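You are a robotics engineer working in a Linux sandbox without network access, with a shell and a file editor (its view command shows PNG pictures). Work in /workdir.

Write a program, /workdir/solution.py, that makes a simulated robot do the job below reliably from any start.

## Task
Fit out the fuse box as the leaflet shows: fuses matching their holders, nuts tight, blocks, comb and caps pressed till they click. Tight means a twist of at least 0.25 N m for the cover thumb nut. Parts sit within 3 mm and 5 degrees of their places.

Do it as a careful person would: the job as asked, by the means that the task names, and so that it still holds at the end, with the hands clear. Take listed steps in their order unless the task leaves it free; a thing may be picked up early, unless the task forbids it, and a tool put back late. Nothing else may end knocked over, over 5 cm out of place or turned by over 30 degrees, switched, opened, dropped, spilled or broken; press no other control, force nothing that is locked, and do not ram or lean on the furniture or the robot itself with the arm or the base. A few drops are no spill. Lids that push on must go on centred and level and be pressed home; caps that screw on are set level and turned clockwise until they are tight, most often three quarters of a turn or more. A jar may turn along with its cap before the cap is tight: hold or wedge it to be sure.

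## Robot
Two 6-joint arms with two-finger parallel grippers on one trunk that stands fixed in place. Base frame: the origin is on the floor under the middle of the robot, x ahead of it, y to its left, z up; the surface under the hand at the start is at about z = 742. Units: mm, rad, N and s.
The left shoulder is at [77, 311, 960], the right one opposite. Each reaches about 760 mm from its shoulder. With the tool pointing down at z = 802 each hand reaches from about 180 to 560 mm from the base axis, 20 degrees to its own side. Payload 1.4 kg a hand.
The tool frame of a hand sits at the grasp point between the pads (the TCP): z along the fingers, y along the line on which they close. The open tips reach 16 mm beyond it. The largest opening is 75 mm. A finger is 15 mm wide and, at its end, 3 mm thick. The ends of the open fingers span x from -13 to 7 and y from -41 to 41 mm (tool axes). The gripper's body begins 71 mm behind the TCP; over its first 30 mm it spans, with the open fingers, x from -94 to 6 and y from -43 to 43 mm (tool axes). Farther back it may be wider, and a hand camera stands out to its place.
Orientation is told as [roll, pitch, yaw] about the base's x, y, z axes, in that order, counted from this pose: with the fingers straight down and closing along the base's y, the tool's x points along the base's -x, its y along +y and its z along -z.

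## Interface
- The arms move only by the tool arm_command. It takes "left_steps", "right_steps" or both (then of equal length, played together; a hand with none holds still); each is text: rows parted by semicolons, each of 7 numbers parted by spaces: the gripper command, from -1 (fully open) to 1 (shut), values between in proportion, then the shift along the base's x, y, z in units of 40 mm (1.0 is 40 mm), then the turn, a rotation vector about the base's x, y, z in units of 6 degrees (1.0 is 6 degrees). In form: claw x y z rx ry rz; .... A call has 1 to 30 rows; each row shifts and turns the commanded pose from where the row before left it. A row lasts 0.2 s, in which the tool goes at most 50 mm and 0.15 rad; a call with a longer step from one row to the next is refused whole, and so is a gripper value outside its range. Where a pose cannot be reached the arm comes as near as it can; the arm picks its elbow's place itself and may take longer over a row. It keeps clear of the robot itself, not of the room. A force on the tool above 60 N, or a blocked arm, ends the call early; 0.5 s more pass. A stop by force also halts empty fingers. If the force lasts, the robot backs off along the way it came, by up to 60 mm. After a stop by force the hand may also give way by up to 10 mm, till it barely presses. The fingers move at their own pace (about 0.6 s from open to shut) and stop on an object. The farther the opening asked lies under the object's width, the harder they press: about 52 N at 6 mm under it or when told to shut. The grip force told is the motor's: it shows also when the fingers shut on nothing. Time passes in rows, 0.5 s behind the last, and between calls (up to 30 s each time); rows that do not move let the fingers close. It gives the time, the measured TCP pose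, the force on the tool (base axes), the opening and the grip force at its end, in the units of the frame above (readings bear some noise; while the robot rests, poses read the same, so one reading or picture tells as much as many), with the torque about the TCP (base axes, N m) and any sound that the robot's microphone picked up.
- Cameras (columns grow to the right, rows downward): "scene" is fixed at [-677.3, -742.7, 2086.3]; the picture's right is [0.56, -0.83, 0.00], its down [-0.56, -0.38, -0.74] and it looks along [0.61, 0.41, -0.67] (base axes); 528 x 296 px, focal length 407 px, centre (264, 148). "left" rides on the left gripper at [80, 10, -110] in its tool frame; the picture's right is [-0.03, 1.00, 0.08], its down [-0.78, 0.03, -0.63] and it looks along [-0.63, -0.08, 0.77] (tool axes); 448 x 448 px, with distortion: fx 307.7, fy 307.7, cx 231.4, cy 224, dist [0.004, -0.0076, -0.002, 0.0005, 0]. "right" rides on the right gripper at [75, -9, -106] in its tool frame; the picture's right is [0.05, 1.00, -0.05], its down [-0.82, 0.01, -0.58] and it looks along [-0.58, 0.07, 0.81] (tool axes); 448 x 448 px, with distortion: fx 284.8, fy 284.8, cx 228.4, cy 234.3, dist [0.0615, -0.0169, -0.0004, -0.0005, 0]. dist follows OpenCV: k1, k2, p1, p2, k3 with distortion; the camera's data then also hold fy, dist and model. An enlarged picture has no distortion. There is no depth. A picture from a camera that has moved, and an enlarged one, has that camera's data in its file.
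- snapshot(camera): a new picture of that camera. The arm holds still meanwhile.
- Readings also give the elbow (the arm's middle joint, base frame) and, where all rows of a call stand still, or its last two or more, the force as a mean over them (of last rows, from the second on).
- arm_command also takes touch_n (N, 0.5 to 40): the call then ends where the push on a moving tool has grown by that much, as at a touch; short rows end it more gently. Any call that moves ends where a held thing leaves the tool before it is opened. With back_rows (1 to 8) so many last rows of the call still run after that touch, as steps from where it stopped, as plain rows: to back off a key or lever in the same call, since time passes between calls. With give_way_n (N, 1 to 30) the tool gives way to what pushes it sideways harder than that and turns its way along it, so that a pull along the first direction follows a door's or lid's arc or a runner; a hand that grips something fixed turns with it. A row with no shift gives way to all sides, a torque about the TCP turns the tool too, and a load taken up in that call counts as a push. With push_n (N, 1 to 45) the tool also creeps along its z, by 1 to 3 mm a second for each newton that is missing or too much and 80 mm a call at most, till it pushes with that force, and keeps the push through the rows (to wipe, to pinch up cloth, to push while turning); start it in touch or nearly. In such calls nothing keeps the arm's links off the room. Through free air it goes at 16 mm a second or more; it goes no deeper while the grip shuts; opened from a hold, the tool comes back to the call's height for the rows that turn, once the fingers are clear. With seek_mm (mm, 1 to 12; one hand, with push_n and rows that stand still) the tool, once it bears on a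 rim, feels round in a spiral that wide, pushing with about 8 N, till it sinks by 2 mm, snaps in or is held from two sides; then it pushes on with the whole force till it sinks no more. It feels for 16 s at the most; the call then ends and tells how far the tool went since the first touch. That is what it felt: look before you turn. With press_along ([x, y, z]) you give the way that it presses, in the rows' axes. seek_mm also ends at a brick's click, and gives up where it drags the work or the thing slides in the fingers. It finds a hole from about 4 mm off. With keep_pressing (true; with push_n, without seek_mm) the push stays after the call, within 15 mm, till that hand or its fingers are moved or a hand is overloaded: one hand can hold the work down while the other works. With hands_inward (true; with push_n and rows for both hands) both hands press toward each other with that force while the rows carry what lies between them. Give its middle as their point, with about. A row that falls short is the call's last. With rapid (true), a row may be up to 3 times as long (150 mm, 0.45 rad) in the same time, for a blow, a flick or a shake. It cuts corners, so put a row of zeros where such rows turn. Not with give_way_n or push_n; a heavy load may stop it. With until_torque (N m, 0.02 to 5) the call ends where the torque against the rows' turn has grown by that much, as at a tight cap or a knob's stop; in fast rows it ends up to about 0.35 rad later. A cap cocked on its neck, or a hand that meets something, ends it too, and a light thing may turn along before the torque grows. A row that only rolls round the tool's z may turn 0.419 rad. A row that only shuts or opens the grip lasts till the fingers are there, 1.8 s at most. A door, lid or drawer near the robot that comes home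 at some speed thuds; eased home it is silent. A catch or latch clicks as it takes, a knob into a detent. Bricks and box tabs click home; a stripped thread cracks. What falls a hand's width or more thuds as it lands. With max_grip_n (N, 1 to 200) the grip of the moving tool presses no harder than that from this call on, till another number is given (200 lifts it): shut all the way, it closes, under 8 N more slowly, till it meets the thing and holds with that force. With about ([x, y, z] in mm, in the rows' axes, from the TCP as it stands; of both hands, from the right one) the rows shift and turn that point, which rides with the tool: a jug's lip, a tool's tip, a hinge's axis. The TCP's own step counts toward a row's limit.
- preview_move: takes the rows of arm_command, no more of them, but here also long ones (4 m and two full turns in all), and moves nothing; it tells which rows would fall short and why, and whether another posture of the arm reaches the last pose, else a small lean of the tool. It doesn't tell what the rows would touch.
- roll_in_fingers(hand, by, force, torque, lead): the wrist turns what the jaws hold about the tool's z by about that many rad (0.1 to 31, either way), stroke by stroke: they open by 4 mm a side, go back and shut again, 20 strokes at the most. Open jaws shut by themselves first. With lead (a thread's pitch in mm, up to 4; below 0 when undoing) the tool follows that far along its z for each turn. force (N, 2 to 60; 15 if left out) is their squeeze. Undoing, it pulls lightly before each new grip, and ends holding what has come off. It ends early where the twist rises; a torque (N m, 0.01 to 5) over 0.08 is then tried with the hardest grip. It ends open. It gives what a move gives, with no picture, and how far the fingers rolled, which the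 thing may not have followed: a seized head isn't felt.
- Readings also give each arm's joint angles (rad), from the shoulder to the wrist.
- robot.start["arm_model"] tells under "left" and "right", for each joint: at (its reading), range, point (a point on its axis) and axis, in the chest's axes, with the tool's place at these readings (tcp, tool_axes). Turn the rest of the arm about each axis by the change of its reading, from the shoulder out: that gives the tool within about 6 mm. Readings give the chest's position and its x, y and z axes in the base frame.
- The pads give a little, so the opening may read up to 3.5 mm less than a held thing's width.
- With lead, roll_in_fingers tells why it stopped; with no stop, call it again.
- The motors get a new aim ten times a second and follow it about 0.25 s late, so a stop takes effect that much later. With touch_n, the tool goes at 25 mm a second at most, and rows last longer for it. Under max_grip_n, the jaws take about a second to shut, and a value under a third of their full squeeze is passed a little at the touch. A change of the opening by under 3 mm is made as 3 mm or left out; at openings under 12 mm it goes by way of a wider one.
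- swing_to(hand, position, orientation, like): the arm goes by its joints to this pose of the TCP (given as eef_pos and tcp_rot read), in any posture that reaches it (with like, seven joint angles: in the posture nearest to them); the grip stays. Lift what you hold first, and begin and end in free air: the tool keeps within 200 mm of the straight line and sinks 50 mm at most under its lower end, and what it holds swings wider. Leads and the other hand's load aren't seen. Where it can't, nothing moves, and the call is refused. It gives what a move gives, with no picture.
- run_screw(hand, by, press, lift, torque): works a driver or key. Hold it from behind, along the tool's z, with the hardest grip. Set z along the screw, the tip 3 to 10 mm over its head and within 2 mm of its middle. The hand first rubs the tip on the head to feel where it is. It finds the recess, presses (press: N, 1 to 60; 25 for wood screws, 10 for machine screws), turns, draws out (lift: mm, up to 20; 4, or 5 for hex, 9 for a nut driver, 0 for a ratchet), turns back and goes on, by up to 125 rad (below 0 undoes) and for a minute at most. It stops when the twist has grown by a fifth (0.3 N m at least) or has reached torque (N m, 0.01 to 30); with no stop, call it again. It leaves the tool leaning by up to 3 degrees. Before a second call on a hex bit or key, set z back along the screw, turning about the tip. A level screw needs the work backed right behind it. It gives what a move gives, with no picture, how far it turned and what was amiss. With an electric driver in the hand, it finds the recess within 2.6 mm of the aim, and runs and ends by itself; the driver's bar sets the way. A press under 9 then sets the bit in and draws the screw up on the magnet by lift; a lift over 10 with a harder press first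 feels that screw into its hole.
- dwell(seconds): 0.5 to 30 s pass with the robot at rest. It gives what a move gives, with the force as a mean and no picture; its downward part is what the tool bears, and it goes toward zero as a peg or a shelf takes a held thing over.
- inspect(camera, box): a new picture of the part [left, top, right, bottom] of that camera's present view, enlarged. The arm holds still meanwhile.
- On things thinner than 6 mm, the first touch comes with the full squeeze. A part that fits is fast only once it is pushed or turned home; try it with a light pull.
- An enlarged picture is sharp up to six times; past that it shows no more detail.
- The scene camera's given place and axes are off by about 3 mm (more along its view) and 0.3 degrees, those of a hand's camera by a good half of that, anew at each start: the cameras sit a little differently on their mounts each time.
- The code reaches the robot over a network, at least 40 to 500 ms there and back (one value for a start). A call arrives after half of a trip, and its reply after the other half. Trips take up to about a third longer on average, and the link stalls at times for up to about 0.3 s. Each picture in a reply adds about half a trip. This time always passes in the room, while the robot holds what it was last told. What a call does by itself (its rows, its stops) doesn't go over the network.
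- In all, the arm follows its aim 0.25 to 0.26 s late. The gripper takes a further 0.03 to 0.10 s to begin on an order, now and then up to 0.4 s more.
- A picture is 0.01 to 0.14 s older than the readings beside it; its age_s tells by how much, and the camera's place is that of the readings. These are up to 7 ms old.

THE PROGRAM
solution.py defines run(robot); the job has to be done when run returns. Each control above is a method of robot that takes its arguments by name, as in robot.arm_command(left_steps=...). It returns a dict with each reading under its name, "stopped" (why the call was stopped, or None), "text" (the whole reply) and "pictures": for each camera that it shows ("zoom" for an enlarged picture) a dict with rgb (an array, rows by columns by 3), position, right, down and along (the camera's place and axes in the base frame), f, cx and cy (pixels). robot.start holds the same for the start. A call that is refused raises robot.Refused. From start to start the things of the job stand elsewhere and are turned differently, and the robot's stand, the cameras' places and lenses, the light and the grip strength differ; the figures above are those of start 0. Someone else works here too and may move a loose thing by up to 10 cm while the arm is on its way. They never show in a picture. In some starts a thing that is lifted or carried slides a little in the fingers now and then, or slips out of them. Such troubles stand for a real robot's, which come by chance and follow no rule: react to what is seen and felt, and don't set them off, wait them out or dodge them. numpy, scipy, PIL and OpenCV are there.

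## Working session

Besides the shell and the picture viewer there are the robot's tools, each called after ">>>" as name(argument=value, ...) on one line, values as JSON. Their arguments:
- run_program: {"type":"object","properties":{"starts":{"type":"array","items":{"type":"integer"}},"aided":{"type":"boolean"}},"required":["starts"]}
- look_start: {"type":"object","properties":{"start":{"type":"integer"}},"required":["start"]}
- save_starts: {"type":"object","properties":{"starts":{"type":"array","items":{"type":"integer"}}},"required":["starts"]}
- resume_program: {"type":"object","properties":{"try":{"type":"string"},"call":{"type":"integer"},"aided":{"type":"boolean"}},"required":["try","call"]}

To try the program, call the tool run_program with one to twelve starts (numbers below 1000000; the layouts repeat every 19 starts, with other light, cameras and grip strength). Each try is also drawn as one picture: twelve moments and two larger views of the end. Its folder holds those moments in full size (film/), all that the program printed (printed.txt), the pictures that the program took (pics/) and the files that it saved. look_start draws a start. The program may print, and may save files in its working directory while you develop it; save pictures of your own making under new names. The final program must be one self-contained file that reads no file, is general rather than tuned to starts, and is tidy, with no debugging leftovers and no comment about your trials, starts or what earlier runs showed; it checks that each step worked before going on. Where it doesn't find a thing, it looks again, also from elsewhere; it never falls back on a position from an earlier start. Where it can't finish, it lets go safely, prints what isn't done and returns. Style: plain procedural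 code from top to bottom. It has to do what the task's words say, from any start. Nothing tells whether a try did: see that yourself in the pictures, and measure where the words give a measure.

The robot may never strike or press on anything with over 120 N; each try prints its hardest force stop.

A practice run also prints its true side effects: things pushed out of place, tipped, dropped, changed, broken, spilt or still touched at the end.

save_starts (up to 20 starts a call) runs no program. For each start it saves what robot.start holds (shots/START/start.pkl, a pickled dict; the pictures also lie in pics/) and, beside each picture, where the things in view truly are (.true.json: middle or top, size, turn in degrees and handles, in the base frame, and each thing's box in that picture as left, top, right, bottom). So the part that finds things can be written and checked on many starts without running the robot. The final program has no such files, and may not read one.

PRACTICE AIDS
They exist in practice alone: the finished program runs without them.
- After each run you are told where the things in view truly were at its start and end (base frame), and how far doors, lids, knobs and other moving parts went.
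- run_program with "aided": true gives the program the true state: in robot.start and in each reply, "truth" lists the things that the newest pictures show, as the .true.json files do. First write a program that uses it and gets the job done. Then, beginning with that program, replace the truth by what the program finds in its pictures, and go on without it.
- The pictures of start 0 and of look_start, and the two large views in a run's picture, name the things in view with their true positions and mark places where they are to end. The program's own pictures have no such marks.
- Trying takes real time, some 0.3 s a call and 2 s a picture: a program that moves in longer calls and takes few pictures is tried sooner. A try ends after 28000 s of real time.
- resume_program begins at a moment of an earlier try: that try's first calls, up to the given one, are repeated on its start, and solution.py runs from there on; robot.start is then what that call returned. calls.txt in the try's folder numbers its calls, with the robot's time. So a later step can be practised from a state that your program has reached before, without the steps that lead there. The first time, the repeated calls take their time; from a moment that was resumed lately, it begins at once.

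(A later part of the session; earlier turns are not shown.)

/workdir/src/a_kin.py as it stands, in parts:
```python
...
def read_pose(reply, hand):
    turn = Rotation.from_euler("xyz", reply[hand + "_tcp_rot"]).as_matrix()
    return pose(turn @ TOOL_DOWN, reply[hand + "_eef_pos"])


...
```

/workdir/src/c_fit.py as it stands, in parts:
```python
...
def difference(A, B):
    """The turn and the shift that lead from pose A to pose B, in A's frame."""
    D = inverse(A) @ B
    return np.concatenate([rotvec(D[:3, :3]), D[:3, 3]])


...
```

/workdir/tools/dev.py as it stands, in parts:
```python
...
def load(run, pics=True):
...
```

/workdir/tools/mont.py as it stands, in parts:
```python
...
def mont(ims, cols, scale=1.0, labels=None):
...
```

```bash
cd /workdir && cat src/a_kin.py src/b_shapes.py src/c_fit.py
```

```text
import itertools
import math
from types import SimpleNamespace as Record

import cv2
import numpy as np
from scipy import ndimage
from scipy.optimize import least_squares
from scipy.spatial import ConvexHull
from scipy.spatial.transform import Rotation

# ---------------------------------------------------------------------------
# Rigid motions (4 x 4 matrices, mm and rad)
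# ---------------------------------------------------------------------------
DEG = math.pi / 180
EX, EY, EZ = np.eye(3)
HANDS = ("left", "right")


def unit(v):
    v = np.asarray(v, float)
    return v / np.maximum(np.linalg.norm(v, axis=-1, keepdims=True), 1e-12)


def rot(vector):
    return cv2.Rodrigues(np.asarray(vector, float))[0]


def rotvec(matrix):
    return Rotation.from_matrix(matrix).as_rotvec()


def pose(rotation=None, position=(0, 0, 0)):
    T = np.eye(4)
    if rotation is not None:
        T[:3, :3] = rotation
    T[:3, 3] = position
    return T


def shift(x, y=None, z=None):
    return pose(None, x if y is None else (x, y, z))


def inverse(T):
    return pose(T[:3, :3].T, -T[:3, :3].T @ T[:3, 3])


def apply(T, points):
    return np.asarray(points, float) @ T[:3, :3].T + T[:3, 3]


def wrap(angle, period=2 * math.pi):
    return (angle + period / 2) % period - period / 2


# ---------------------------------------------------------------------------
# Arm kinematics. Joints: azimuth, shoulder, elbow, wrist pitch, wrist yaw, roll
# ---------------------------------------------------------------------------
SIDE = {"left": 1.0, "right": -1.0}
TOOL_DOWN = np.diag([-1.0, 1.0, -1.0])
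SHOULDER_OUT, UPPER_ARM, FOREARM, ELBOW_BEND, WRIST_LINK = 20.0, 264.0, 252.2, 0.2402, 73.9
WRIST_IN_TOOL = np.array([-44.0, 0.0, -166.4])
JOINT_LOW = np.array([-2.5, -1.535, 0.24, -1.535, -1.535, -2.059])
JOINT_HIGH = np.array([2.5, 2.059, 3.054, 1.535, 1.535, 2.059])


def arm_base(hand):
    return np.array([60.0, 300.0 * SIDE[hand], 960.1])


def read_joints(reply, hand):
    q, s = reply[hand + "_joint angles"], SIDE[hand]
    return np.array([-s * q[0], q[1], q[3], q[4], s * (q[5] - math.pi / 2), s * q[6]])


def read_pose(reply, hand):
    turn = Rotation.from_euler("xyz", reply[hand + "_tcp_rot"]).as_matrix()
    return pose(turn @ TOOL_DOWN, reply[hand + "_eef_pos"])


def arm_chain(hand, q):
    """The tool's pose, and a point and the axis of each joint."""
    out = np.array([math.cos(q[0]), math.sin(q[0]), 0.0])
    across = np.array([-out[1], out[0], 0.0])
    shoulder = arm_base(hand) + SHOULDER_OUT * out
    points = [arm_base(hand), shoulder]
    pitch = q[1] + q[2] + q[3]
    for length, angle in ((UPPER_ARM, q[1]), (FOREARM, q[1] + q[2] - ELBOW_BEND), (WRIST_LINK, pitch)):
        points.append(points[-1] + length * (math.sin(angle) * out + math.cos(angle) * EZ))
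    wrist = rot(EZ * q[0]) @ rot(EY * (pitch - math.pi))
    R = wrist @ rot(EX * q[4]) @ rot(EZ * q[5]) @ TOOL_DOWN
    axes = np.array([EZ, across, across, across, wrist[:, 0], -R[:, 2]])
    return pose(R, points[-1] - R @ WRIST_IN_TOOL), np.array(points + points[-1:]), axes


def arm_joints(hand, T):
    """Joints for tool poses (any leading shape), and the room left to the limits (rad; below 0: none)."""
    R, p = T[..., :3, :3], T[..., :3, 3]
    wrist = p + R @ WRIST_IN_TOOL - arm_base(hand)
    azimuth = np.arctan2(wrist[..., 1], wrist[..., 0])
    c, s = np.cos(azimuth), np.sin(azimuth)
    z_out = R[..., 0, 2] * c + R[..., 1, 2] * s
    yaw = np.arcsin(np.clip(R[..., 1, 2] * c - R[..., 0, 2] * s, -1, 1))
    pitch = np.arctan2(z_out, R[..., 2, 2]) % (2 * math.pi)
    r = np.hypot(wrist[..., 0], wrist[..., 1]) - SHOULDER_OUT - WRIST_LINK * np.sin(pitch)
    h = wrist[..., 2] - WRIST_LINK * np.cos(pitch)
    cosine = (r * r + h * h - UPPER_ARM ** 2 - FOREARM ** 2) / (2 * UPPER_ARM * FOREARM)
    bend = np.arccos(np.clip(cosine, -1, 1))
    lift = np.arctan2(r, h) - np.arctan2(FOREARM * np.sin(bend), UPPER_ARM + FOREARM * np.cos(bend))
    hinge = np.stack([-np.cos(pitch) * c, -np.cos(pitch) * s, np.sin(pitch)], -1)
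    roll = np.arctan2(-(R[..., :, 1] * hinge).sum(-1), -(R[..., :, 0] * hinge).sum(-1))
    elbow = bend + ELBOW_BEND
    q = np.stack([azimuth, lift, elbow, pitch - lift - elbow, yaw, roll], -1)
    room = np.minimum(q - JOINT_LOW, JOINT_HIGH - q)
    room[..., 2] = np.where(cosine > 1, 1 - cosine, np.minimum(room[..., 2], 2 * (1 - cosine)))
    return q, room.min(-1)


# ---------------------------------------------------------------------------
# Shapes: each kind of thing is a list of convex solids, in mm at size 1
# ---------------------------------------------------------------------------
PAINT = {
    "white": (225, 225, 220), "grey": (95, 100, 110), "black": (35, 35, 38), "steel": (170, 170, 175),
    "blue": (35, 75, 180), "red": (195, 35, 40), "green": (45, 140, 60), "yellow": (235, 195, 45),
    "orange": (215, 85, 35), "copper": (215, 130, 75), "board": (185, 135, 100), "pine": (240, 205, 160),
    "table": (100, 85, 75),
}


def solid(corners, paint, trust=1.0):
    """A convex solid: its planes, and its edges with the two planes that meet in each."""
    corners = np.asarray(corners, float)
    hull = ConvexHull(corners)
    first, plane_of = np.unique(hull.equations.round(4) + 0.0, axis=0, return_index=True, return_inverse=True)[1:]
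    planes, edges = hull.equations[first], []
    for i, neighbours in enumerate(hull.neighbors):
        for j in neighbours:
            if plane_of[i] < plane_of[j]:
                ends = corners[np.intersect1d(hull.simplices[i], hull.simplices[j])]
                edges.append([ends[0], ends[1], planes[plane_of[i], :3], planes[plane_of[j], :3]])
    middle = (corners.min(0) + corners.max(0)) / 2
    return Record(corners=corners, planes=planes, edges=np.array(edges), paint=paint, trust=trust,
                  middle=middle, radius=np.linalg.norm(corners - middle, axis=1).max())


def cuboid(x, y, z, paint, trust=1.0, bevel=0.0):
    """A box. A range given as one number runs from its negative to it."""
    spans = np.array([(-v, v) if np.isscalar(v) else sorted(v) for v in (x, y, z)], float)
    insets = [bevel * (1 - axis) for axis in np.eye(3)] if bevel else [np.zeros(3)]
    corners = [c for inset in insets for c in itertools.product(*(spans + np.outer(inset, (1, -1))))]
    return solid(corners, paint, trust)


def turned(x, y, profile, paint, trust=1.0, sides=15):
    """A solid of revolution about z through (x, y), from its (radius, height) pairs."""
    angles = np.arange(sides) * 2 * math.pi / sides
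    swell = 1 + (math.pi / sides) ** 2 / 4
    return solid([(x + swell * r * math.cos(a), y + swell * r * math.sin(a), z) for r, z in profile for a in angles],
                 paint, trust)


def rod(x, y, radius, z, paint, trust=1.0, sides=11):
    return turned(x, y, [(radius, z[0]), (radius, z[1])], paint, trust, sides)


def mark(x, y, z, paint, trust=1.0):
    return cuboid(x, y, (z - 0.1, z + 0.05), paint, trust)


# ---------------------------------------------------------------------------
# Fitting shapes to pictures
# ---------------------------------------------------------------------------
def project(view, points):
    """Pixels of points that are given in the camera's frame."""
    return points[..., :2] / np.maximum(points[..., 2:], 1.0) * view.f + view.centre


def rays_of(view, pixels):
    flat = (np.asarray(pixels, float) - view.centre) / view.f
    return np.concatenate([flat, np.ones_like(flat[..., :1])], -1)


def cast(rays, bodies):
    """For each ray of the camera: the depth, body, paint and normal of the first solid that it meets.

    A body is its solids and their pose in the camera's frame."""
    count = len(rays)
    depth, owner = np.full(count, np.inf), np.full(count, -1)
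    paint, normal = np.tile(np.array(PAINT["table"], float), (count, 1)), np.zeros((count, 3))
    directions = unit(rays)
    for index, (solids, T) in enumerate(bodies):
        eye, local = inverse(T)[:3, 3], rays @ T[:3, :3]
        middles = apply(T, [s.middle for s in solids])
        least = (middles ** 2).sum(1) - np.array([s.radius for s in solids]) ** 2
        near = middles @ directions.T > np.where(least > 0, np.sqrt(np.abs(least)), -np.inf)[:, None]
        for s, mask in zip(solids, near):
            picked = np.flatnonzero(mask)
            height = s.planes[:, :3] @ eye + s.planes[:, 3]
            front = height > 0
            if not len(picked) or not front.any():
                continue
            nearness = (s.planes[:, :3] / -np.where(height == 0, -1e-9, height)[:, None]) @ local[picked].T
            enter = nearness[front].min(0)
            hit = (enter > nearness[~front].max(0)) & (enter > 1 / depth[picked])
            picked = picked[hit]
            depth[picked], owner[picked], paint[picked] = 1 / enter[hit], index, PAINT[s.paint]
            normal[picked] = s.planes[front][nearness[front][:, hit].argmin(0), :3] @ T[:3, :3].T
    return depth, owner, paint, normal


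def shaded(view, paint, normal):
    """Rough colours under light from above."""
    upward = np.where(normal.any(1), normal @ view.camera[2, :3], 1.0)
    return paint * (0.62 + 0.38 * np.clip(upward, -0.3, 1))[:, None]


def edge_samples(view, solids, T, others, spacing=5.0):
    """Points on those edges of a body that should show in the picture, with the change of colour across them."""
    edges = np.concatenate([s.edges for s in solids])
    trust = np.concatenate([np.full(len(s.edges), s.trust) for s in solids])
    to_eye = unit(inverse(T)[:3, 3] - edges[:, 0])
    facing = np.einsum("ijk,ik->ij", edges[:, 2:], to_eye) > 0
    sharp = (edges[:, 2] * edges[:, 3]).sum(1) < 0.5
    ends = apply(T, edges[:, :2])
    shows = (trust > 0) & facing.any(1) & (sharp | ~facing.all(1)) & (ends[..., 2] > 15).all(1)
    pixels = project(view, ends)
    lengths = np.linalg.norm(pixels[:, 1] - pixels[:, 0], axis=1)
    counts = np.where(shows, np.minimum(lengths / spacing + 0.7, 400), 0).astype(int)
    line = np.repeat(np.arange(len(edges)), counts)
    share = (np.arange(len(line)) - np.repeat(np.cumsum(counts) - counts, counts) + 0.5) / counts[line]
    points = edges[line, 0] + share[:, None] * (edges[line, 1] - edges[line, 0])
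    seen = apply(T, points)
    at = project(view, seen)
    inside = ((at > 3) & (at < np.array(view.image.shape[1::-1]) - 4)).all(1)
    line, share, points, seen, at = line[inside], share[inside], points[inside], seen[inside], at[inside]
    across = unit(pixels[line, 1] - pixels[line, 0])[:, ::-1] * (1, -1)
    sides = np.concatenate([at + k * across for k in (-1.2, 1.2, -5, 5)])
    depth, owner, paint, normal = cast(rays_of(view, sides), [(solids, T)] + others)
    colour = shaded(view, paint, normal).reshape(4, -1, 3)
    depth, owner, normal = depth.reshape(4, -1), owner.reshape(4, -1), normal.reshape(4, -1, 3)
    before = (seen[:, 2] - depth) / (1 + 4 * seen[:, 2] / view.f)
    hidden = (before[:2] > 1).any(0) | ((before > 3) & (owner > 0)).any(0)
    change = colour[1] - colour[0]
    crease = ((normal[0] * normal[1]).sum(1) < 0.5) & (np.abs(before[:2]) < 1).any(0)
    keep = ~hidden & (owner[:2] == 0).any(0) & (crease | (np.abs(change).max(1) > 25))
    return Record(points=points[keep], at=at[keep], across=across[keep], change=change[keep],
                  line=line[keep], share=share[keep], trust=trust[line[keep]])


def edge_strength(gradient, change):
    """How well colour gradients agree with the expected changes; weak expectations take either sign."""
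    size = np.linalg.norm(gradient, axis=-1)
    along = np.maximum((gradient * unit(change)).sum(-1), 0)
    return np.where(np.abs(change).max(-1) > 45, along * along / np.maximum(size, 1e-6), 0.7 * size)


def edge_matches(view, samples, reach):
    """Search across each edge sample, up to reach pixels, for the edge in the picture."""
    steps = np.arange(-reach - 2, reach + 3, dtype=float)
    grid = (samples.at[:, None] + steps[:, None] * samples.across[:, None]).astype(np.float32)
    profile = cv2.remap(view.image, grid[..., 0], grid[..., 1], cv2.INTER_LINEAR, borderMode=cv2.BORDER_REPLICATE)
    pooled, count = profile.copy(), np.ones(len(profile))
    for k in (1, 2):
        same = samples.line[k:] == samples.line[:-k]
        pooled[k:] += profile[:-k] * same[:, None, None]
        pooled[:-k] += profile[k:] * same[:, None, None]
        count[k:] += same
        count[:-k] += same
    pooled /= count[:, None, None]
    strength = edge_strength(pooled[:, 2:] - pooled[:, :-2], samples.change[:, None])
    peak = (strength[:, 1:-1] >= strength[:, :-2]) & (strength[:, 1:-1] > strength[:, 2:])
    contrast = strength[:, 1:-1] / (pooled[:, 2:-2].mean(2) + 25)
    best = (peak * np.sqrt(contrast) * np.exp(-0.7 * (steps[2:-2] / reach) ** 2)).argmax(1)
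    rows = np.arange(len(best))
    a, b, c = (strength[rows, best + k] for k in range(3))
    offset = steps[best + 2] + np.clip(0.5 * (a - c) / np.minimum(a - 2 * b + c, -1e-6), -0.5, 0.5)
    samples.quality = peak[rows, best] * np.clip((contrast[rows, best] - 0.05) / 0.2, 0, 1)
    samples.found = (samples.at * samples.across).sum(1) + offset
    return samples


def edge_equations(view, samples, T):
    """Pixel errors of matched edges, and their slopes for a turn and a shift of the body in its own frame."""
    seen = apply(T, samples.points)
    errors = (project(view, seen) * samples.across).sum(1) - samples.found
    outward = -(seen[:, :2] * samples.across).sum(1, keepdims=True) / seen[:, 2:]
    slope = (np.concatenate([samples.across, outward], 1) * view.f / seen[:, 2:]) @ T[:3, :3]
    return errors, np.concatenate([np.cross(samples.points, slope), slope], 1)


def nudged(T, step):
    return T @ pose(rot(step[:3]), step[3:])


def difference(A, B):
    """The turn and the shift that lead from pose A to pose B, in A's frame."""
    D = inverse(A) @ B
    return np.concatenate([rotvec(D[:3, :3]), D[:3, 3]])


def best_shift(view, samples, reach):
    """The shift in the picture that lays the edge samples best onto its edges, and how well (0 to 1)."""
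    stride = max(1, round(reach / 12))
    image = cv2.GaussianBlur(view.image, (0, 0), 0.5 + 0.7 * stride)
    slopes = [cv2.Sobel(image, -1, dx, 1 - dx, ksize=1) / (image.mean(2, keepdims=True) + 25) for dx in (1, 0)]
    steps = np.arange(-(reach // stride), reach // stride + 1) * stride
    shifts = np.stack(np.meshgrid(steps, steps), -1).reshape(-1, 2).astype(int)
    some = np.linspace(0, len(samples.at) - 1, min(120, len(samples.at))).astype(int)
    at = np.clip(samples.at[some].round().astype(int) + shifts[:, None], 0, np.array(image.shape[1::-1]) - 1)
    gradient = sum(slopes[k][at[..., 1], at[..., 0]] * samples.across[some, k, None] for k in (0, 1))
    strength = edge_strength(gradient, samples.change[some]) * (0.5 + 0.7 * stride)
    scores = (strength / (strength + 0.2)).mean(1)
    best = (scores * (1 - 0.1 * (shifts ** 2).sum(1) / reach ** 2)).argmax()
    return shifts[best], scores[best]
```

```bash
cd /workdir && cat tools/lib.py tools/dev.py tools/mont.py tools/pshapes.py solution.py
```

```text
import glob as _g, sys as _s
_s.path[:0]=['/workdir/tools']
for _f in sorted(_g.glob('/workdir/src/*.py')): exec(compile(open(_f).read(),_f,'exec'))
from dev import load, decode, rundir
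from mont import mont
np.set_printoptions(precision=2,suppress=True,linewidth=170)
def campose(p):
    u,_,vt=np.linalg.svd(np.stack([p['right'],p['down'],p['along']],1)); return pose(u@vt,p['position'])
import pickle, numpy as np, cv2, time
class Rec:
    """dev wrapper that logs every call"""
    def __init__(s, robot, name='log.pkl'):
        s.r=robot; s.start=robot.start; s.Refused=robot.Refused; s.f=open(name,'wb'); s.n=0
        s.put('start',{},robot.start)
    def put(s,name,kw,rep):
        d=dict(rep) if isinstance(rep,dict) else {'refused':str(rep)}
        if 'pictures' in d: d['pictures']={k:{a:(b if a!='rgb' else cv2.imencode('.jpg',b[:,:,::-1],[cv2.IMWRITE_JPEG_QUALITY,97,cv2.IMWRITE_JPEG_SAMPLING_FACTOR,cv2.IMWRITE_JPEG_SAMPLING_FACTOR_444])[1]) for a,b in v.items()} for k,v in d['pictures'].items()}
        d['wall']=time.time(); d['cpu']=time.process_time()
        pickle.dump((s.n,name,kw,d),s.f); s.f.flush()
    def __getattr__(s,name):
        fn=getattr(s.r,name)
        def call(**kw):
            s.n+=1
            try: rep=fn(**kw)
            except s.r.Refused as e:
                s.put(name,kw,e); raise
            s.put(name,kw,rep); return rep
        return call
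def rundir(run):
    import glob,os
    return run if isinstance(run,str) and os.path.isdir(run) else glob.glob(f'/workdir/runs/{int(run):03d}_*')[0]
def decode(v):
    if v['rgb'].ndim!=3: v['rgb']=cv2.imdecode(v['rgb'],1)[:,:,::-1].copy()
    return v
def load(run, pics=True):
    out=[]
    with open(rundir(run)+'/log.pkl','rb') as f:
        while True:
            try: e=pickle.load(f)
            except (EOFError,pickle.UnpicklingError): break
            if pics:
                for k,v in e[3].get('pictures',{}).items(): decode(v)
            out.append(e)
    return out
import sys, cv2, numpy as np
def mont(ims, cols, scale=1.0, labels=None):
    h=max(i.shape[0] for i in ims); w=max(i.shape[1] for i in ims)
    rows=(len(ims)+cols-1)//cols
    M=np.zeros((rows*h,cols*w,3),np.uint8)
    for k,i in enumerate(ims):
        r,c=divmod(k,cols)
        M[r*h:r*h+i.shape[0],c*w:c*w+i.shape[1]]=i
        if labels: cv2.putText(M,str(labels[k]),(c*w+3,r*h+int(16/min(scale,1))),0,0.5/min(scale,1),(0,255,255),1 if scale>=1 else 2)
    if scale!=1: M=cv2.resize(M,None,fx=scale,fy=scale,interpolation=cv2.INTER_AREA if scale<1 else cv2.INTER_CUBIC)
    return M
if __name__=='__main__':
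    out,cols,scale=sys.argv[1],int(sys.argv[2]),float(sys.argv[3])
    fs=sys.argv[4:]
    cv2.imwrite(out,mont([cv2.imread(f) for f in fs],cols,scale,[('/'.join(f.split('/')[1:]))[-30:] for f in fs]))
from lib import *
P0=dict(hw=10.8,iw=17.8,y0=-42,y1=48,foot=5,sh=29,ny0=-22.5,ny1=22.5,top=54,itop=54,f0=-17.8,f1=17.8,hy=38.5,hr=2.7,sy=-32,sr=3,lx=12,ly0=1,ly1=9,lz=63,bore=5.6,by=3,
 bx=125,byy=90,bz=20,tx=102,ty=62,wall=3,rim=46,floor=24,rx=68,ry=17.5,rz=31.5,ex0=63,ex1=69,ey=17.5,ez=43,px=86,pr=6,pz=73.5,str=2.5,stz=89,m0=48,m1=56,mx=-62,pitch=22,ipitch=36,mg=0.6,slx=5.5,sly=2.5,slp=20,
 cx=102,cy=62,cz=30,ct=3,wx=62.5,wy0=-23,wy1=23,cpx=86,chx=3.3,hx=35,hy0=-47,hy1=-33,hz=45.6,lbx=33,lby=5.5,
 fr=5.15,fl=38,fc=9,fb=1,fbr=5.0,kr=9.3,kz=17,kr2=7.2,kz2=19.7,kz3=21,nr=12.3,nz=14,nh=2.8,
 ox0=-54.5,ox1=54.5,oy=5,oz0=10,oz1=16,otx=12,oty=3,otz=26,opr=2.2,op0=-47.5,op1=-18.5,op4=47.5,opt=3,opr0=1.2)
P0.update(y0=-42.5,y1=47.5,foot=5.7,sh=29.8,ny0=-19.5,ny1=24.5,f0=-18,f1=18,hy=39.5,lx=13,by=6.5,bore=5.6,rim=44.5,floor=23,rz=30.3,ez=42,px=85,pz=72,mx=-62.4,pitch=22.1,ipitch=36.4,mg=.8,slx=6,cz=30.7,wx=63,cpx=85,hx=36,hy0=-50,hy1=-36,lbx=34.5,lby=5.5,oz0=9,oz1=15,oty=5,opr=1.8)
def shapes(P):
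    p=Record(**P); S={}
    def block(w,paint,top):
        return [cuboid(w,(p.y0,p.y1),(p.foot,p.sh),'white'),cuboid(w,(p.ny0,p.ny1),(p.sh,top),paint),
          cuboid(w,(p.y0,p.f0),(0,p.foot),'white',.3,1.1),cuboid(w,(p.f1,p.y1),(0,p.foot),'white',.3,1.1),
          rod(0,p.hy,p.hr,(p.sh-.1,p.sh+.05),'black',1)]
    for c in ('blue','red','green','yellow'):
        S[c+' fuse holder']=block(p.hw,c,p.top)+[rod(0,p.by,p.bore,(p.top-.1,p.top+.05),'black',1)]
        S[c+' cartridge fuse']=[turned(0,0,[(p.fr-p.fb,0),(p.fr,p.fb),(p.fr,p.fc)],'table',.3),rod(0,0,p.fbr,(p.fc,p.fl-p.fc),c,1,15),turned(0,0,[(p.fr,p.fl-p.fc),(p.fr,p.fl-p.fb),(p.fr-p.fb,p.fl)],'steel',.5)]
    S['isolator block']=block(p.iw,'grey',p.itop)+[cuboid(p.lx,(p.ly0,p.ly1),(p.itop-1,p.lz),'black',.5,1)]
    b=[cuboid(p.bx,p.byy,(0,p.bz),'board',.2,1.5),cuboid(p.tx,p.ty,(p.bz,p.floor),'white',.5),cuboid(p.rx,p.ry,(p.floor,p.rz),'grey')]
    for s in (-1,1):
        b+=[cuboid((s*p.tx,s*(p.tx-p.wall)),p.ty,(p.floor,p.rim),'white'),cuboid(p.tx-p.wall,(s*p.ty,s*(p.ty-p.wall)),(p.floor,p.rim),'white'),
            cuboid((s*p.ex0,s*p.ex1),p.ey,(p.rz-1,p.ez),'grey',.5,1),rod(s*p.px,0,p.pr,(p.floor,p.pz),'white',.5),rod(s*p.px,0,p.str,(p.pz,p.stz),'steel',.5)]
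        x=p.mx
        for c in ('grey','blue','red','green','yellow'):
            w=p.ipitch if c=='grey' else p.pitch
            b.append(mark((x+p.mg,x+w-p.mg),(s*p.m0,s*p.m1),p.floor,c)); x+=w
    for k in range(6): b.append(mark(((k-2.5)*p.slp-p.slx,(k-2.5)*p.slp+p.slx),p.sly,p.rz,'black'))
    S['fuse box base']=b
    z=(p.cz-p.ct,p.cz); hy=(p.hy0+p.hy1)/2
    c=[cuboid(p.cx,(-p.cy,p.wy0),z,'white'),cuboid(p.cx,(p.wy1,p.cy),z,'white'),cuboid(p.hx,(p.hy0,p.hy1),(p.cz-1,p.hz),'grey',.5,1),mark(p.lbx,(hy-p.lby,hy+p.lby),p.hz,'white')]
    for s in (-1,1):
        c+=[cuboid((s*p.wx,s*p.cx),(p.wy0,p.wy1),z,'white'),mark((s*p.cpx-p.chx,s*p.cpx+p.chx),p.chx,p.cz,'black'),
           cuboid((s*p.cx,s*(p.cx-3)),p.cy,(0,z[0]),'white',.5),cuboid(p.cx-3,(s*p.cy,s*(p.cy-3)),(0,z[0]),'white',.5)]
    S['fuse box cover']=c
    S['fuse cap']=[turned(0,0,[(p.kr,0),(p.kr,p.kz),(p.kr2,p.kz2),(1,p.kz3)],'black')]
    S['cover thumb nut']=[rod(0,0,p.nr,(0,p.nz),'black',1,15)]
    S['busbar comb']=[cuboid((p.ox0,p.ox1),p.oy,(p.oz0,p.oz1),'orange'),cuboid(p.otx,p.oty,(p.oz1-1,p.otz),'orange',1,1)]+[turned(x,0,[(p.opr0,0),(p.opr,p.opt),(p.opr,p.oz0)],'copper',.5,7) for x in [p.op0]+list(np.linspace(p.op1,p.op4,4))]
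    return S
def draw(view,bodies,z=2,match=True):
    im=cv2.resize(view.image[:,:,::-1].clip(0,255).astype(np.uint8),None,fx=z,fy=z,interpolation=cv2.INTER_CUBIC)
    for i,(s,T) in enumerate(bodies):
        e=edge_samples(view,s,T,bodies[:i]+bodies[i+1:],3)
        for u in e.at: cv2.circle(im,tuple(((u+.5)*z-.5).round().astype(int)),0 if z<2 else 1,(255,0,255),-1)
    return im
def fingers(gap):
    out=[]
    for s in (-1,1):
        def sec(z,x0,t): return [(x,s*(gap/2+y),z) for x in (x0,8) for y in (-1,t)]
        out+=[solid(sec(18,-8,4)+sec(-12,-35,10),'black',0),solid(sec(-12,-35,10)+sec(-45,-80,22)+sec(-70,-90,22),'black',0)]
    return out+[cuboid((-94,8),65,(-100,-60),'black',0)]
import sys; sys.path[:0]=['/workdir/tools']
from lib import *
from dev import Rec
def run(robot):
    robot=Rec(robot)
    r=robot.start
    X={h:inverse(read_pose(r,h))@campose(r['pictures'][h]) for h in HANDS}
    cmd={}
    def swing(h,T):
        e=Rotation.from_matrix(T[:3,:3]@TOOL_DOWN).as_euler('xyz'); cmd[h]=T
        return robot.swing_to(hand=h,position=T[:3,3].tolist(),orientation=e.tolist())
    def send(h,Ts):
        rows=[]
        for T in Ts:
            rows.append('-1 '+' '.join(f'{v:.5f}' for v in np.r_[(T[:3,3]-cmd[h][:3,3])/40,rotvec(T[:3,:3]@cmd[h][:3,:3].T)/(6*DEG)])); cmd[h]=T
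        for k in range(0,len(rows),30):
            r=robot.arm_command(**{h+'_steps':';'.join(rows[k:k+30])})
            if r['stopped'] or 'reach' in r['text']: print(r['stopped'],[k for k in r['text'].split('\n') if 'reach' in k])
        return r
    def go(h,T,still=2):
        a,b=arm_joints(h,cmd[h])[0],arm_joints(h,T)[0]
        for n in range(2,90):
            Ts=[arm_chain(h,a+(b-a)*t)[0] for t in np.linspace(0,1,n+1)]
            D=np.array([difference(A,B) for A,B in zip(Ts,Ts[1:])])
            if np.linalg.norm(D[:,:3],axis=1).max()<.145 and np.linalg.norm(D[:,3:],axis=1).max()<45: break
        return send(h,Ts[1:]+[T]*still)
    home={h:pose(rot(EZ*1.2*SIDE[h])@TOOL_DOWN,(150,540*SIDE[h],1020)) for h in HANDS}
    for h in HANDS: swing(h,home[h])
    for h in HANDS:
      for x,y,roll in ((330,500,-30),(540,530,-100),(720,480,-60),(720,230,0),(720,0,60),(540,-20,100),(520,270,50),(330,230,0),(330,-10,-50)):
        c=np.array([x,y*SIDE[h],740.]); d=c-arm_base(h); a=math.atan2(d[1],d[0]); best=None
        for pitch in range(-10,60,5):
          for lean in range(-30,31,10):
            R=rot(EZ*a)@rot(EY*-pitch*DEG)@rot(EX*lean*DEG)@rot(EZ*roll*DEG*SIDE[h])@TOOL_DOWN
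            ray=X[h][:3,:3]@unit([0,-0.33,1]); T=pose(R,c-R@(X[h][:3,3]+ray*370))
            if arm_joints(h,T)[1]<0.12 or T[2,3]<900 or np.hypot(*(T[:3,3]-arm_base(h))[:2])<220: continue
            cost=(R@ray)[2]+1e-4*lean**2
            if best is None or cost<best[0]: best=(cost,T)
        go(h,best[1])
        for b in ([0,0,448,448],[0,0,256,256],[192,0,448,256]): robot.inspect(camera=h,box=b)
      if h=='left': go(h,home[h])
    rng=np.random.default_rng(1)
    for k in range(6):
        T=pose(rot(EZ*rng.uniform(-1,1))@rot(EY*-0.3)@TOOL_DOWN,(450,-100,900)+rng.uniform(-20,20,3))
        go(h,shift(0,0,30)@T,0)
        r=go(h,T); q=arm_joints(h,T)[0]
        if k%2:
            send(h,[arm_chain(h,q+np.array([1,1,-1,1,1,1])*s*1e-3)[0] for s in (14,-11,8,-6,4,-2,0,0)])
            send(h,[T]*3)
        else:
            for it in range(4): r=send(h,[nudged(cmd[h],0.6*difference(read_pose(r,h),T))]*2)
        robot.put('target',{},{'T':T})
```

```bash
cd /workdir && cat tools/ba.py tools/kin1.py; ls runs; ls v | head -80; cat shots/0/pics/000_scene.true.json | head -60
```

```text
from pshapes import *
import json,pickle,time
L=load(6); s0=1.031
tr=json.load(open('/workdir/shots/19/pics/000_scene.true.json'))['things']+[dict(name='fuse box base',centre=[546,-45,788],yaw=-93,tilt=0),dict(name='cover thumb nut',centre=[442,-458,749],yaw=0,tilt=0)]
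X={h:inverse(read_pose(L[0][3],h))@campose(L[0][3]['pictures'][h]) for h in HANDS}
def sc(T): T=T.copy(); T[:3,3]/=s0; return T
def mk(p):
    im=p['rgb']
    if 'dist' in p: im=cv2.undistort(im,np.array([[p['f'],0,p['cx']-.5],[0,p['fy'],p['cy']-.5],[0,0,1]]),np.array(p['dist']))
    return Record(image=cv2.GaussianBlur(im.astype(np.float32),(0,0),0.7),f=p['f'],centre=np.array([p['cx'],p['cy']])-.5)
shots=[]
for n,name,kw,r in L:
    if 'left_eef_pos' in r: last=r
    if name=='snapshot' and kw['camera']!='scene':
        h=kw['camera']; p=r['pictures'][h]; shots.append(Record(h=h,n=n,read=campose(p),C=sc(campose(p)),q=read_joints(last,h),T=read_pose(last,h),views=[mk(p)]))
    if name=='inspect' and kw['camera']!='scene': shots[-1].views.append(mk(r['pictures']['zoom']))
P=dict(P0); S=shapes(P); F=fingers(75/s0)
things=[]
for t in tr:
    c=np.concatenate([s.corners for s in S[t['name']]]); mid=(c.min(0)+c.max(0))/2
    opts=[np.eye(3)]
    if t['tilt']: opts=[rot(EZ*k*math.pi/2)@rot((EX if 'comb' in t['name'] else EY)*s*math.pi/2) for k in range(4) for s in (-1,1)]
    best=[]
    for o in opts:
        T=pose(rot(EZ*t['yaw']*DEG)@o,np.array(t['centre'])/s0)@shift(-mid); sco=0
        if len(opts)>1:
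          for sh in shots[:27]:
            v=sh.views[1]; v.camera=sh.C; e=edge_samples(v,S[t['name']],inverse(sh.C)@T,[])
            if len(e.at)>80: sco+=best_shift(v,e,50)[1]
        best.append((sco,T))
    k=int(np.argmax([b[0] for b in best])); things.append(Record(name=t['name'],T=best[k][1],truth=np.array(t['centre'])/s0,mid=mid))
    if len(opts)>1: print(t['name'],t['yaw'],k,np.array([b[0] for b in best]),best[k][1][:3,:3].T.ravel())
def bodies(sh): return [(S[t.name],inverse(sh.C)@t.T) for t in things]+[(F,inverse(sc(X[sh.h])))]
def samples(sh,v):
    v.camera=sh.C; B=bodies(sh); out=[]
    for i,t in enumerate(things):
        c=apply(B[i][1],t.mid)
        if c[2]<30 or c[2]>520 or np.abs(project(v,c)-224).max()>224+130*v.f/c[2]: continue
        try: e=edge_samples(v,*B[i],B[:i]+B[i+1:])
        except ValueError: continue
        if len(e.at)>3: out.append((i,e))
    return out
def adj(T):
    A=np.zeros((6,6)); R=T[:3,:3]; A[:3,:3]=A[3:,3:]=R; A[3:,:3]=np.cross(T[:3,3],R.T).T; return A
t0=time.time()
pred=pickle.load(open('/workdir/v/pred.pkl','rb'))
for sh in shots:
    sh.C=sc(pred[sh.n]); v=sh.views[0]; E=samples(sh,v)
    d,sco=best_shift(v,Record(**{k:np.concatenate([getattr(e,k) for i,e in E]) for k in('at','across','change')}),3)
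    sh.C=nudged(sh.C,np.array([d[1]/v.f,-d[0]/v.f,0,0,0,0]))
    for reach,nv in ((4,1),(3,1),(6,2),(4,2)):
        E=[(v,i,edge_matches(v,e,reach)) for v in sh.views[:nv] for i,e in samples(sh,v)]
        for it in range(4):
            W=1/np.array([.01]*3+[3]*3)**2; H=np.diag(W); g=-W*difference(sh.C,sc(pred[sh.n]))
            for v,i,e in E:
                T=inverse(sh.C)@things[i].T; r,J=edge_equations(v,e,T); J=-J@adj(inverse(T)); w=e.quality*e.trust/(1+(r/(reach/4))**2)/10
                H+=J.T@(J*w[:,None]); g+=J.T@(w*r)
            sh.C=nudged(sh.C,-np.linalg.solve(H,g))
print('init',time.time()-t0)
keys=list(P); nS=len(shots); nT=len(things); N=6*nS+6*nT+len(keys)
for reach in (8,6,5,4,3,3,2):
    S=shapes(P); dS={}
    cor=lambda S,n:np.concatenate([s.corners for s in S[n]])
    D={n:np.zeros(cor(S,n).shape+(len(keys),)) for n in S}
    if reach==8:
      for j,k in enumerate(keys):
        S2=shapes({**P,k:P[k]+.01})
        for n in S: D[n][...,j]=(cor(S2,n)-cor(S,n))/.01
      D0=D
    for n in S:
        off=0; idx=[]
        for s in S[n]: idx.append(off+np.abs(s.edges[:,:2,None]-s.corners).sum(-1).argmin(-1)); off+=len(s.corners)
        dS[n]=D0[n][np.concatenate(idx)]
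    H=np.zeros((N,N)); g=np.zeros(N); R=[]
    for a,sh in enumerate(shots):
        W=1/np.array([.01]*3+[3]*3)**2*.1; ia=np.arange(6*a,6*a+6); H[ia,ia]+=W; g[ia]-=W*difference(sh.C,sc(pred[sh.n])); sh.H=np.zeros((6,6)); rr=[]
        for v in sh.views:
            for i,e in samples(sh,v):
                edge_matches(v,e,reach if v is sh.views[1] else min(reach,3)); T=inverse(sh.C)@things[i].T; r,J=edge_equations(v,e,T); w=e.quality*e.trust/(1+(r/(reach/4))**2)
                d=dS[things[i].name][e.line]; d=d[:,0]+(d[:,1]-d[:,0])*e.share[:,None,None]
                JJ=np.concatenate([-J@adj(inverse(T)),J,np.einsum('ij,ijk->ik',J[:,3:],d)],1); ix=np.r_[ia,6*nS+6*i+np.arange(6),6*nS+6*nT+np.arange(len(keys))]
                h=JJ.T@(JJ*w[:,None]); H[np.ix_(ix,ix)]+=h; g[ix]+=JJ.T@(w*r); rr.append(r[e.quality>.5]); sh.H+=h[:6,:6]
        sh.err=np.median(np.abs(np.concatenate(rr))); R+=rr
    for i,t in enumerate(things):
        ix=6*nS+6*i+np.arange(6); J=t.T[:3,:3]@np.c_[np.cross(np.eye(3),t.mid).T,np.eye(3)]; r=apply(t.T,t.mid)-t.truth; H[np.ix_(ix,ix)]+=J.T@J*30; g[ix]+=J.T@r*30
        up=t.T[2,:3].round(); J=(t.T[:3,:3]@np.c_[np.cross(np.eye(3),up).T,np.zeros((3,3))])[:2]; r=(t.T[:3,:3]@up)[:2]; w=1e3 if 'comb' in t.name else 1e9; H[np.ix_(ix,ix)]+=J.T@J*w; g[ix]+=J.T@r*w
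        if 'comb' not in t.name:
            ix2=np.r_[ix,6*nS+6*nT+keys.index('hw')]; ly=float(up[2]==0); J=np.r_[0,0,0,t.T[2,:3],-ly][None]; r=np.array([t.T[2,3]-ly*P['hw']-741.8/s0]); H[np.ix_(ix2,ix2)]+=J.T@J*1e5; g[ix2]+=J.T@r*1e5
        if any(k in t.name for k in('cap','nut','cartr')): H[ix[2],ix[2]]+=1e9
    ix=6*nS+6*nT+np.arange(len(keys)); H[ix,ix]+=1; g[ix]+=np.array([P[k]-P0[k] for k in keys])
    x=-np.linalg.solve(H,g)*1.2
    for a,sh in enumerate(shots): sh.C=nudged(sh.C,x[6*a:6*a+6])
    for i,t in enumerate(things): t.T=nudged(t.T,x[6*nS+6*i:][:6])
    for j,k in enumerate(keys): P[k]+=x[ix[j]]
    print(reach,np.median(np.abs(np.concatenate(R))),time.time()-t0)
sd=np.sqrt(np.diag(np.linalg.inv(H)))[ix]
print(' '.join(f'{k}={P[k]:.2f}'+('?' if s>.3 else '') for k,s in zip(keys,sd)))
print(np.array([sh.err for sh in shots])); print(np.array([apply(t.T,t.mid)-t.truth for t in things]).T)
pickle.dump((shots,things,P,X),open('/workdir/v/ba.pkl','wb'))
S=shapes(P)
cv2.imwrite('/workdir/v/a.png',mont([draw(sh.views[1],bodies(sh),2) for sh in shots if sh.n+1 in (178,98,304,220,152,238)],3,.75))
from lib import *
import pickle
shots,things,P,X=pickle.load(open('/workdir/v/ba.pkl','rb')); s0=1.031
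def twist_cols(h,q,C):
    T,pts,ax=arm_chain(h,q); R=C[:3,:3]; c=C[:3,3]
    tw=lambda a,p:np.r_[R.T@a,R.T@np.cross(a,c-p)]
    tl=lambda a:np.r_[0,0,0,R.T@a]
    J=[tw(a,p) for a,p in zip(ax,pts)]
    masses=[(1.3,(pts[1]+pts[2])/2,1),(1.0,(pts[2]+pts[3])/2,2),(.46,pts[4]+ax[4]*50,3),(.35,apply(T,[-44,0,-160]),4),(.7,apply(T,[-40,0,-90]),5)]
    tau=[sum(m*9.81e-3*np.cross(p-pts[j],-EZ)@ax[j] for m,p,k in masses if k>=j) for j in range(6)]
    F={}
    for j in range(6):
        F[f'off{j}']=J[j]*DEG; F[f'gain{j}']=J[j]*DEG*(q[j]-[0,.5,1.4,1,0,0][j]); F[f'flex{j}']=J[j]*DEG*tau[j]; F[f'play{j}']=J[j]*DEG*np.tanh(tau[j]/.02)
        F[f'sq{j}']=J[j]*DEG*(q[j]-[0,.5,1.4,1,0,0][j])**2
    for k in range(3):
        F[f'camr{k}']=np.eye(6)[k]*DEG*.1; F[f'camt{k}']=np.eye(6)[3+k]
        F[f'baser{k}']=tw(np.eye(3)[k],pts[0])*DEG; F[f'baset{k}']=tl(np.eye(3)[k])*3
        F[f'len{k}']=tl(unit(pts[k+2]-pts[k+1])); F[f'toolr{k}']=tw(T[:3,k],T[:3,3])*DEG; F[f'toolt{k}']=tl(T[:3,k])*3
        F[f'worldr{k}']=tw(np.eye(3)[k],T[:3,3])*DEG
    return F
if __name__=='__main__':
  for h in HANDS:
    sh=[s for s in shots if s.h==h]; Y=[];Fs=[];Ws=[]
    for s in sh:
        C=s.C.copy(); C[:3,3]*=s0; Y.append(difference(s.read,C)); Fs.append(twist_cols(h,s.q,s.read))
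        cov=np.linalg.inv(s.H+1e-6*np.eye(6))*4+np.diag([.001]*3+[.3]*3)**2; Ws.append(np.linalg.cholesky(np.linalg.inv(cov)).T)
    Y=np.array(Y); Ws=np.array(Ws)
    for groups in (['off','cam'],['off','cam','flex'],['off','cam','gain'],['off','cam','play'],['off','cam','base'],['off','cam','tool'],['off','cam','len'],['off','cam','flex','play'],['off','cam','tool','flex','play'],['off','cam','tool','flex','play','base','len','gain']):
        ks=[k for g in groups for k in Fs[0] if k.startswith(g)]
        A=np.array([[F[k] for k in ks] for F in Fs]).transpose(0,2,1); w=np.ones(len(Y))
        WA=Ws@A; WY=(Ws@Y[...,None])[...,0]
        for it in range(20):
            x=np.linalg.solve(np.einsum('n,nij,nik->jk',w,WA,WA)+np.eye(len(ks))/4,np.einsum('n,nij,ni->j',w,WA,WY)); e=np.sqrt(((WY-WA@x)**2).mean(1)); w=1/(1+(e/1.5)**2)**1.5
        r=Y-A@x
        print(h,groups,np.median(e).round(2),np.median(np.abs(r),0)*[57,57,57,1,1,1])
        if len(groups)>3 or len(groups)==2: print('    ',' '.join(f'{k}={v:.2f}' for k,v in zip(ks,x) if abs(v)>.02))
    print(e)
    for s,a in zip(sh,A): s.pred=nudged(s.read,a@x)
  pickle.dump({s.n:s.pred for s in shots},open('/workdir/v/pred.pkl','wb'))
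002_start1
003_start8
005_start19
006_start19
007_start10
008_start1
008_start11
008_start12
008_start2
008_start29
008_start3
008_start4
008_start5
008_start6
008_start7
008_start8
008_start9
a.png
b.png
ba.pkl
pred.pkl
{"time_s": 0.0, "things": [{"name": "blue cartridge fuse", "centre": [261.0, 94.0, 761.0], "size": [11.0, 11.0, 39.0], "yaw": -180.0, "tilt": 0, "foot_top_z": [742.0, 781.0]}, {"name": "red cartridge fuse", "centre": [489.0, 199.0, 761.0], "size": [11.0, 11.0, 39.0], "yaw": 162.0, "tilt": 0, "foot_top_z": [742.0, 781.0]}, {"name": "green cartridge fuse", "centre": [432.0, 102.0, 761.0], "size": [11.0, 11.0, 39.0], "yaw": 7.0, "tilt": 0, "foot_top_z": [742.0, 781.0]}, {"name": "yellow cartridge fuse", "centre": [516.0, 254.0, 761.0], "size": [11.0, 11.0, 39.0], "yaw": -91.0, "tilt": 0, "foot_top_z": [742.0, 781.0]}, {"name": "fuse box cover", "centre": [516.0, -317.0, 765.0], "size": [210.0, 128.0, 47.0], "yaw": -105.0, "tilt": 0, "foot_top_z": [742.0, 789.0], "box": [307, 161, 363, 206]}, {"name": "blue fuse holder", "centre": [341.0, 170.0, 753.0], "size": [22.0, 93.0, 56.0], "yaw": -3.0, "tilt": 90, "foot_top_z": [742.0, 764.0], "box": [213, 157, 231, 173]}, {"name": "fuse cap", "centre": [419.0, -169.0, 753.0], "size": [20.0, 20.0, 22.0], "yaw": 125.0, "tilt": 0, "foot_top_z": [742.0, 763.0]}, {"name": "red fuse holder", "centre": [413.0, 289.0, 753.0], "size": [22.0, 93.0, 56.0], "yaw": -28.0, "tilt": 90, "foot_top_z": [742.0, 764.0], "box": [206, 138, 220, 154]}, {"name": "green fuse holder", "centre": [613.0, 391.0, 753.0], "size": [22.0, 93.0, 56.0], "yaw": 39.0, "tilt": 90, "foot_top_z": [742.0, 764.0], "box": [213, 112, 231, 122]}, {"name": "fuse cap", "centre": [338.0, -144.0, 753.0], "size": [20.0, 20.0, 22.0], "yaw": -1.0, "tilt": 0, "foot_top_z":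 [742.0, 763.0]}, {"name": "yellow fuse holder", "centre": [397.0, 25.0, 753.0], "size": [22.0, 93.0, 56.0], "yaw": -1.0, "tilt": 90, "foot_top_z": [742.0, 764.0], "box": [245, 162, 264, 178]}, {"name": "fuse cap", "centre": [324.0, -280.0, 753.0], "size": [20.0, 20.0, 22.0], "yaw": 19.0, "tilt": 0, "foot_top_z": [742.0, 763.0]}, {"name": "isolator block", "centre": [494.0, 139.0, 774.0], "size": [37.0, 93.0, 65.0], "yaw": -99.0, "tilt": 0, "foot_top_z": [742.0, 807.0], "box": [238, 137, 257, 155]}, {"name": "busbar comb", "centre": [713.0, 249.0, 747.0], "size": [112.0, 10.0, 27.0], "yaw": 67.0, "tilt": 90, "foot_top_z": [742.0, 752.0], "box": [248, 112, 260, 122]}, {"name": "cover thumb nut", "centre": [395.0, -278.0, 749.0], "size": [26.0, 26.0, 14.0], "yaw": -25.0, "tilt": 0, "foot_top_z": [742.0, 756.0]}, {"name": "cover thumb nut", "centre": [442.0, -458.0, 749.0], "size": [26.0, 26.0, 14.0], "yaw": 48.0, "tilt": 0, "foot_top_z": [742.0, 756.0], "box": [353, 205, 360, 211]}]}
```

View /workdir/start0/pics/000_scene.png

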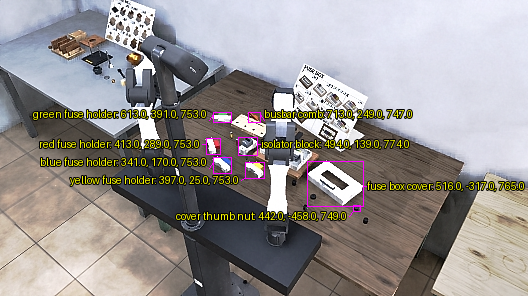

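```bash
cd /workdir && cat > /tmp/a.py <<'E'
import sys; sys.path[:0]=['/workdir/tools']
from lib import *
L=load('/workdir/runs/008_start1')
ims=[e[3]['pictures']['zoom']['rgb'][:,:,::-1] for e in L if e[1]=='inspect' and e[2]['box']==[0,0,448,448]]
print(ims[0].shape)
cv2.imwrite('v/a.png',mont(ims,6,0.7))
for s in (1,2,3,4,5,6,7,8,9,29,11,12):
    L=load(f'/workdir/runs/008_start{s}',False); out=[]
    for i,e in enumerate(L):
        if e[1]=='target':
            d=difference(read_pose(L[i-1][3],'right'),e[3]['T']); out.append((np.linalg.norm(d[3:]),np.linalg.norm(d[:3])*1e3))
    print(s,np.array(out).T.round(1).tolist())
print(L[-2][3]['text'])
E
python3 /tmp/a.py
```

```text
(448, 448, 3)
1 [[0.4, 1.2, 0.9, 0.8, 2.8, 1.1], [2.1, 1.9, 3.1, 4.2, 4.6, 2.4]]
2 [[0.3, 0.9, 1.2, 0.9, 1.2, 0.7], [5.0, 2.8, 3.8, 2.1, 3.1, 3.6]]
3 [[1.3, 1.4, 0.9, 1.4, 2.3, 1.2], [3.6, 3.3, 2.7, 4.2, 8.4, 2.9]]
4 [[0.7, 1.5, 1.6, 0.5, 0.4, 1.3], [0.6, 1.3, 6.3, 2.4, 3.0, 3.2]]
5 [[1.3, 1.9, 1.0, 1.7, 1.2, 1.0], [2.8, 5.6, 5.4, 2.1, 3.5, 4.2]]
6 [[2.0, 0.5, 0.4, 1.0, 0.9, 1.2], [9.4, 3.6, 1.3, 1.6, 2.8, 2.1]]
7 [[1.3, 1.3, 0.9, 1.1, 1.8, 2.2], [4.9, 2.1, 3.6, 2.2, 4.6, 7.2]]
8 [[1.6, 0.9, 0.3, 0.7, 1.0, 1.9], [4.8, 3.6, 3.5, 3.5, 2.2, 7.3]]
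9 [[4.6, 1.9, 0.8, 2.0, 2.0, 0.8], [8.9, 1.2, 3.2, 5.6, 6.8, 3.8]]
29 [[0.4, 0.7, 1.4, 1.0, 0.9, 0.9], [3.4, 2.8, 5.5, 3.0, 0.9, 3.6]]
11 [[0.6, 0.7, 0.6, 2.2, 1.6, 1.9], [2.9, 2.4, 4.9, 4.8, 7.7, 4.9]]
12 [[0.5, 1.8, 0.6, 1.2, 0.2, 1.7], [0.6, 2.5, 1.9, 4.2, 0.1, 5.6]]
time: 98.4
left_eef_pos: [150.7, 541.7, 1020.5]
left_tcp_rot: [0.004, -0.002, 1.192]
left_contact_force: [0.5, 0.0, 0.1]
left_mean force: [0.32, 0.52, 0.08]
left_ft_torque: [0.03, 0.03, -0.01]
left_finger_gap: 75.0
left_grasp_force: 0.0
left_joint angles: [-1.208, 0.124, 0.0, 1.532, 1.484, 1.574, -0.016]
left_elbow: [79.0, 349.1, 1222.1]
right_eef_pos: [440.9, -100.7, 917.6]
right_tcp_rot: [-0.002, -0.295, 0.503]
right_contact_force: [1.4, -0.3, 0.0]
right_mean force: [-0.45, -0.23, -0.43]
right_ft_torque: [0.01, 0.01, 0.02]
right_finger_gap: 75.0
right_grasp_force: 0.0
right_joint angles: [0.483, 0.522, 0.0, 1.403, 0.923, 1.567, -0.019]
right_elbow: [193.9, -230.0, 1189.1]
right joints allow a turn about the tool's z of: [2.094, -2.094]
chest position: [-0.0, -0.0, 960.1]
chest axes: [[1.0, 0.0, 0.0], [0.0, 1.0, 0.0], [0.0, 0.0, 1.0]]
```

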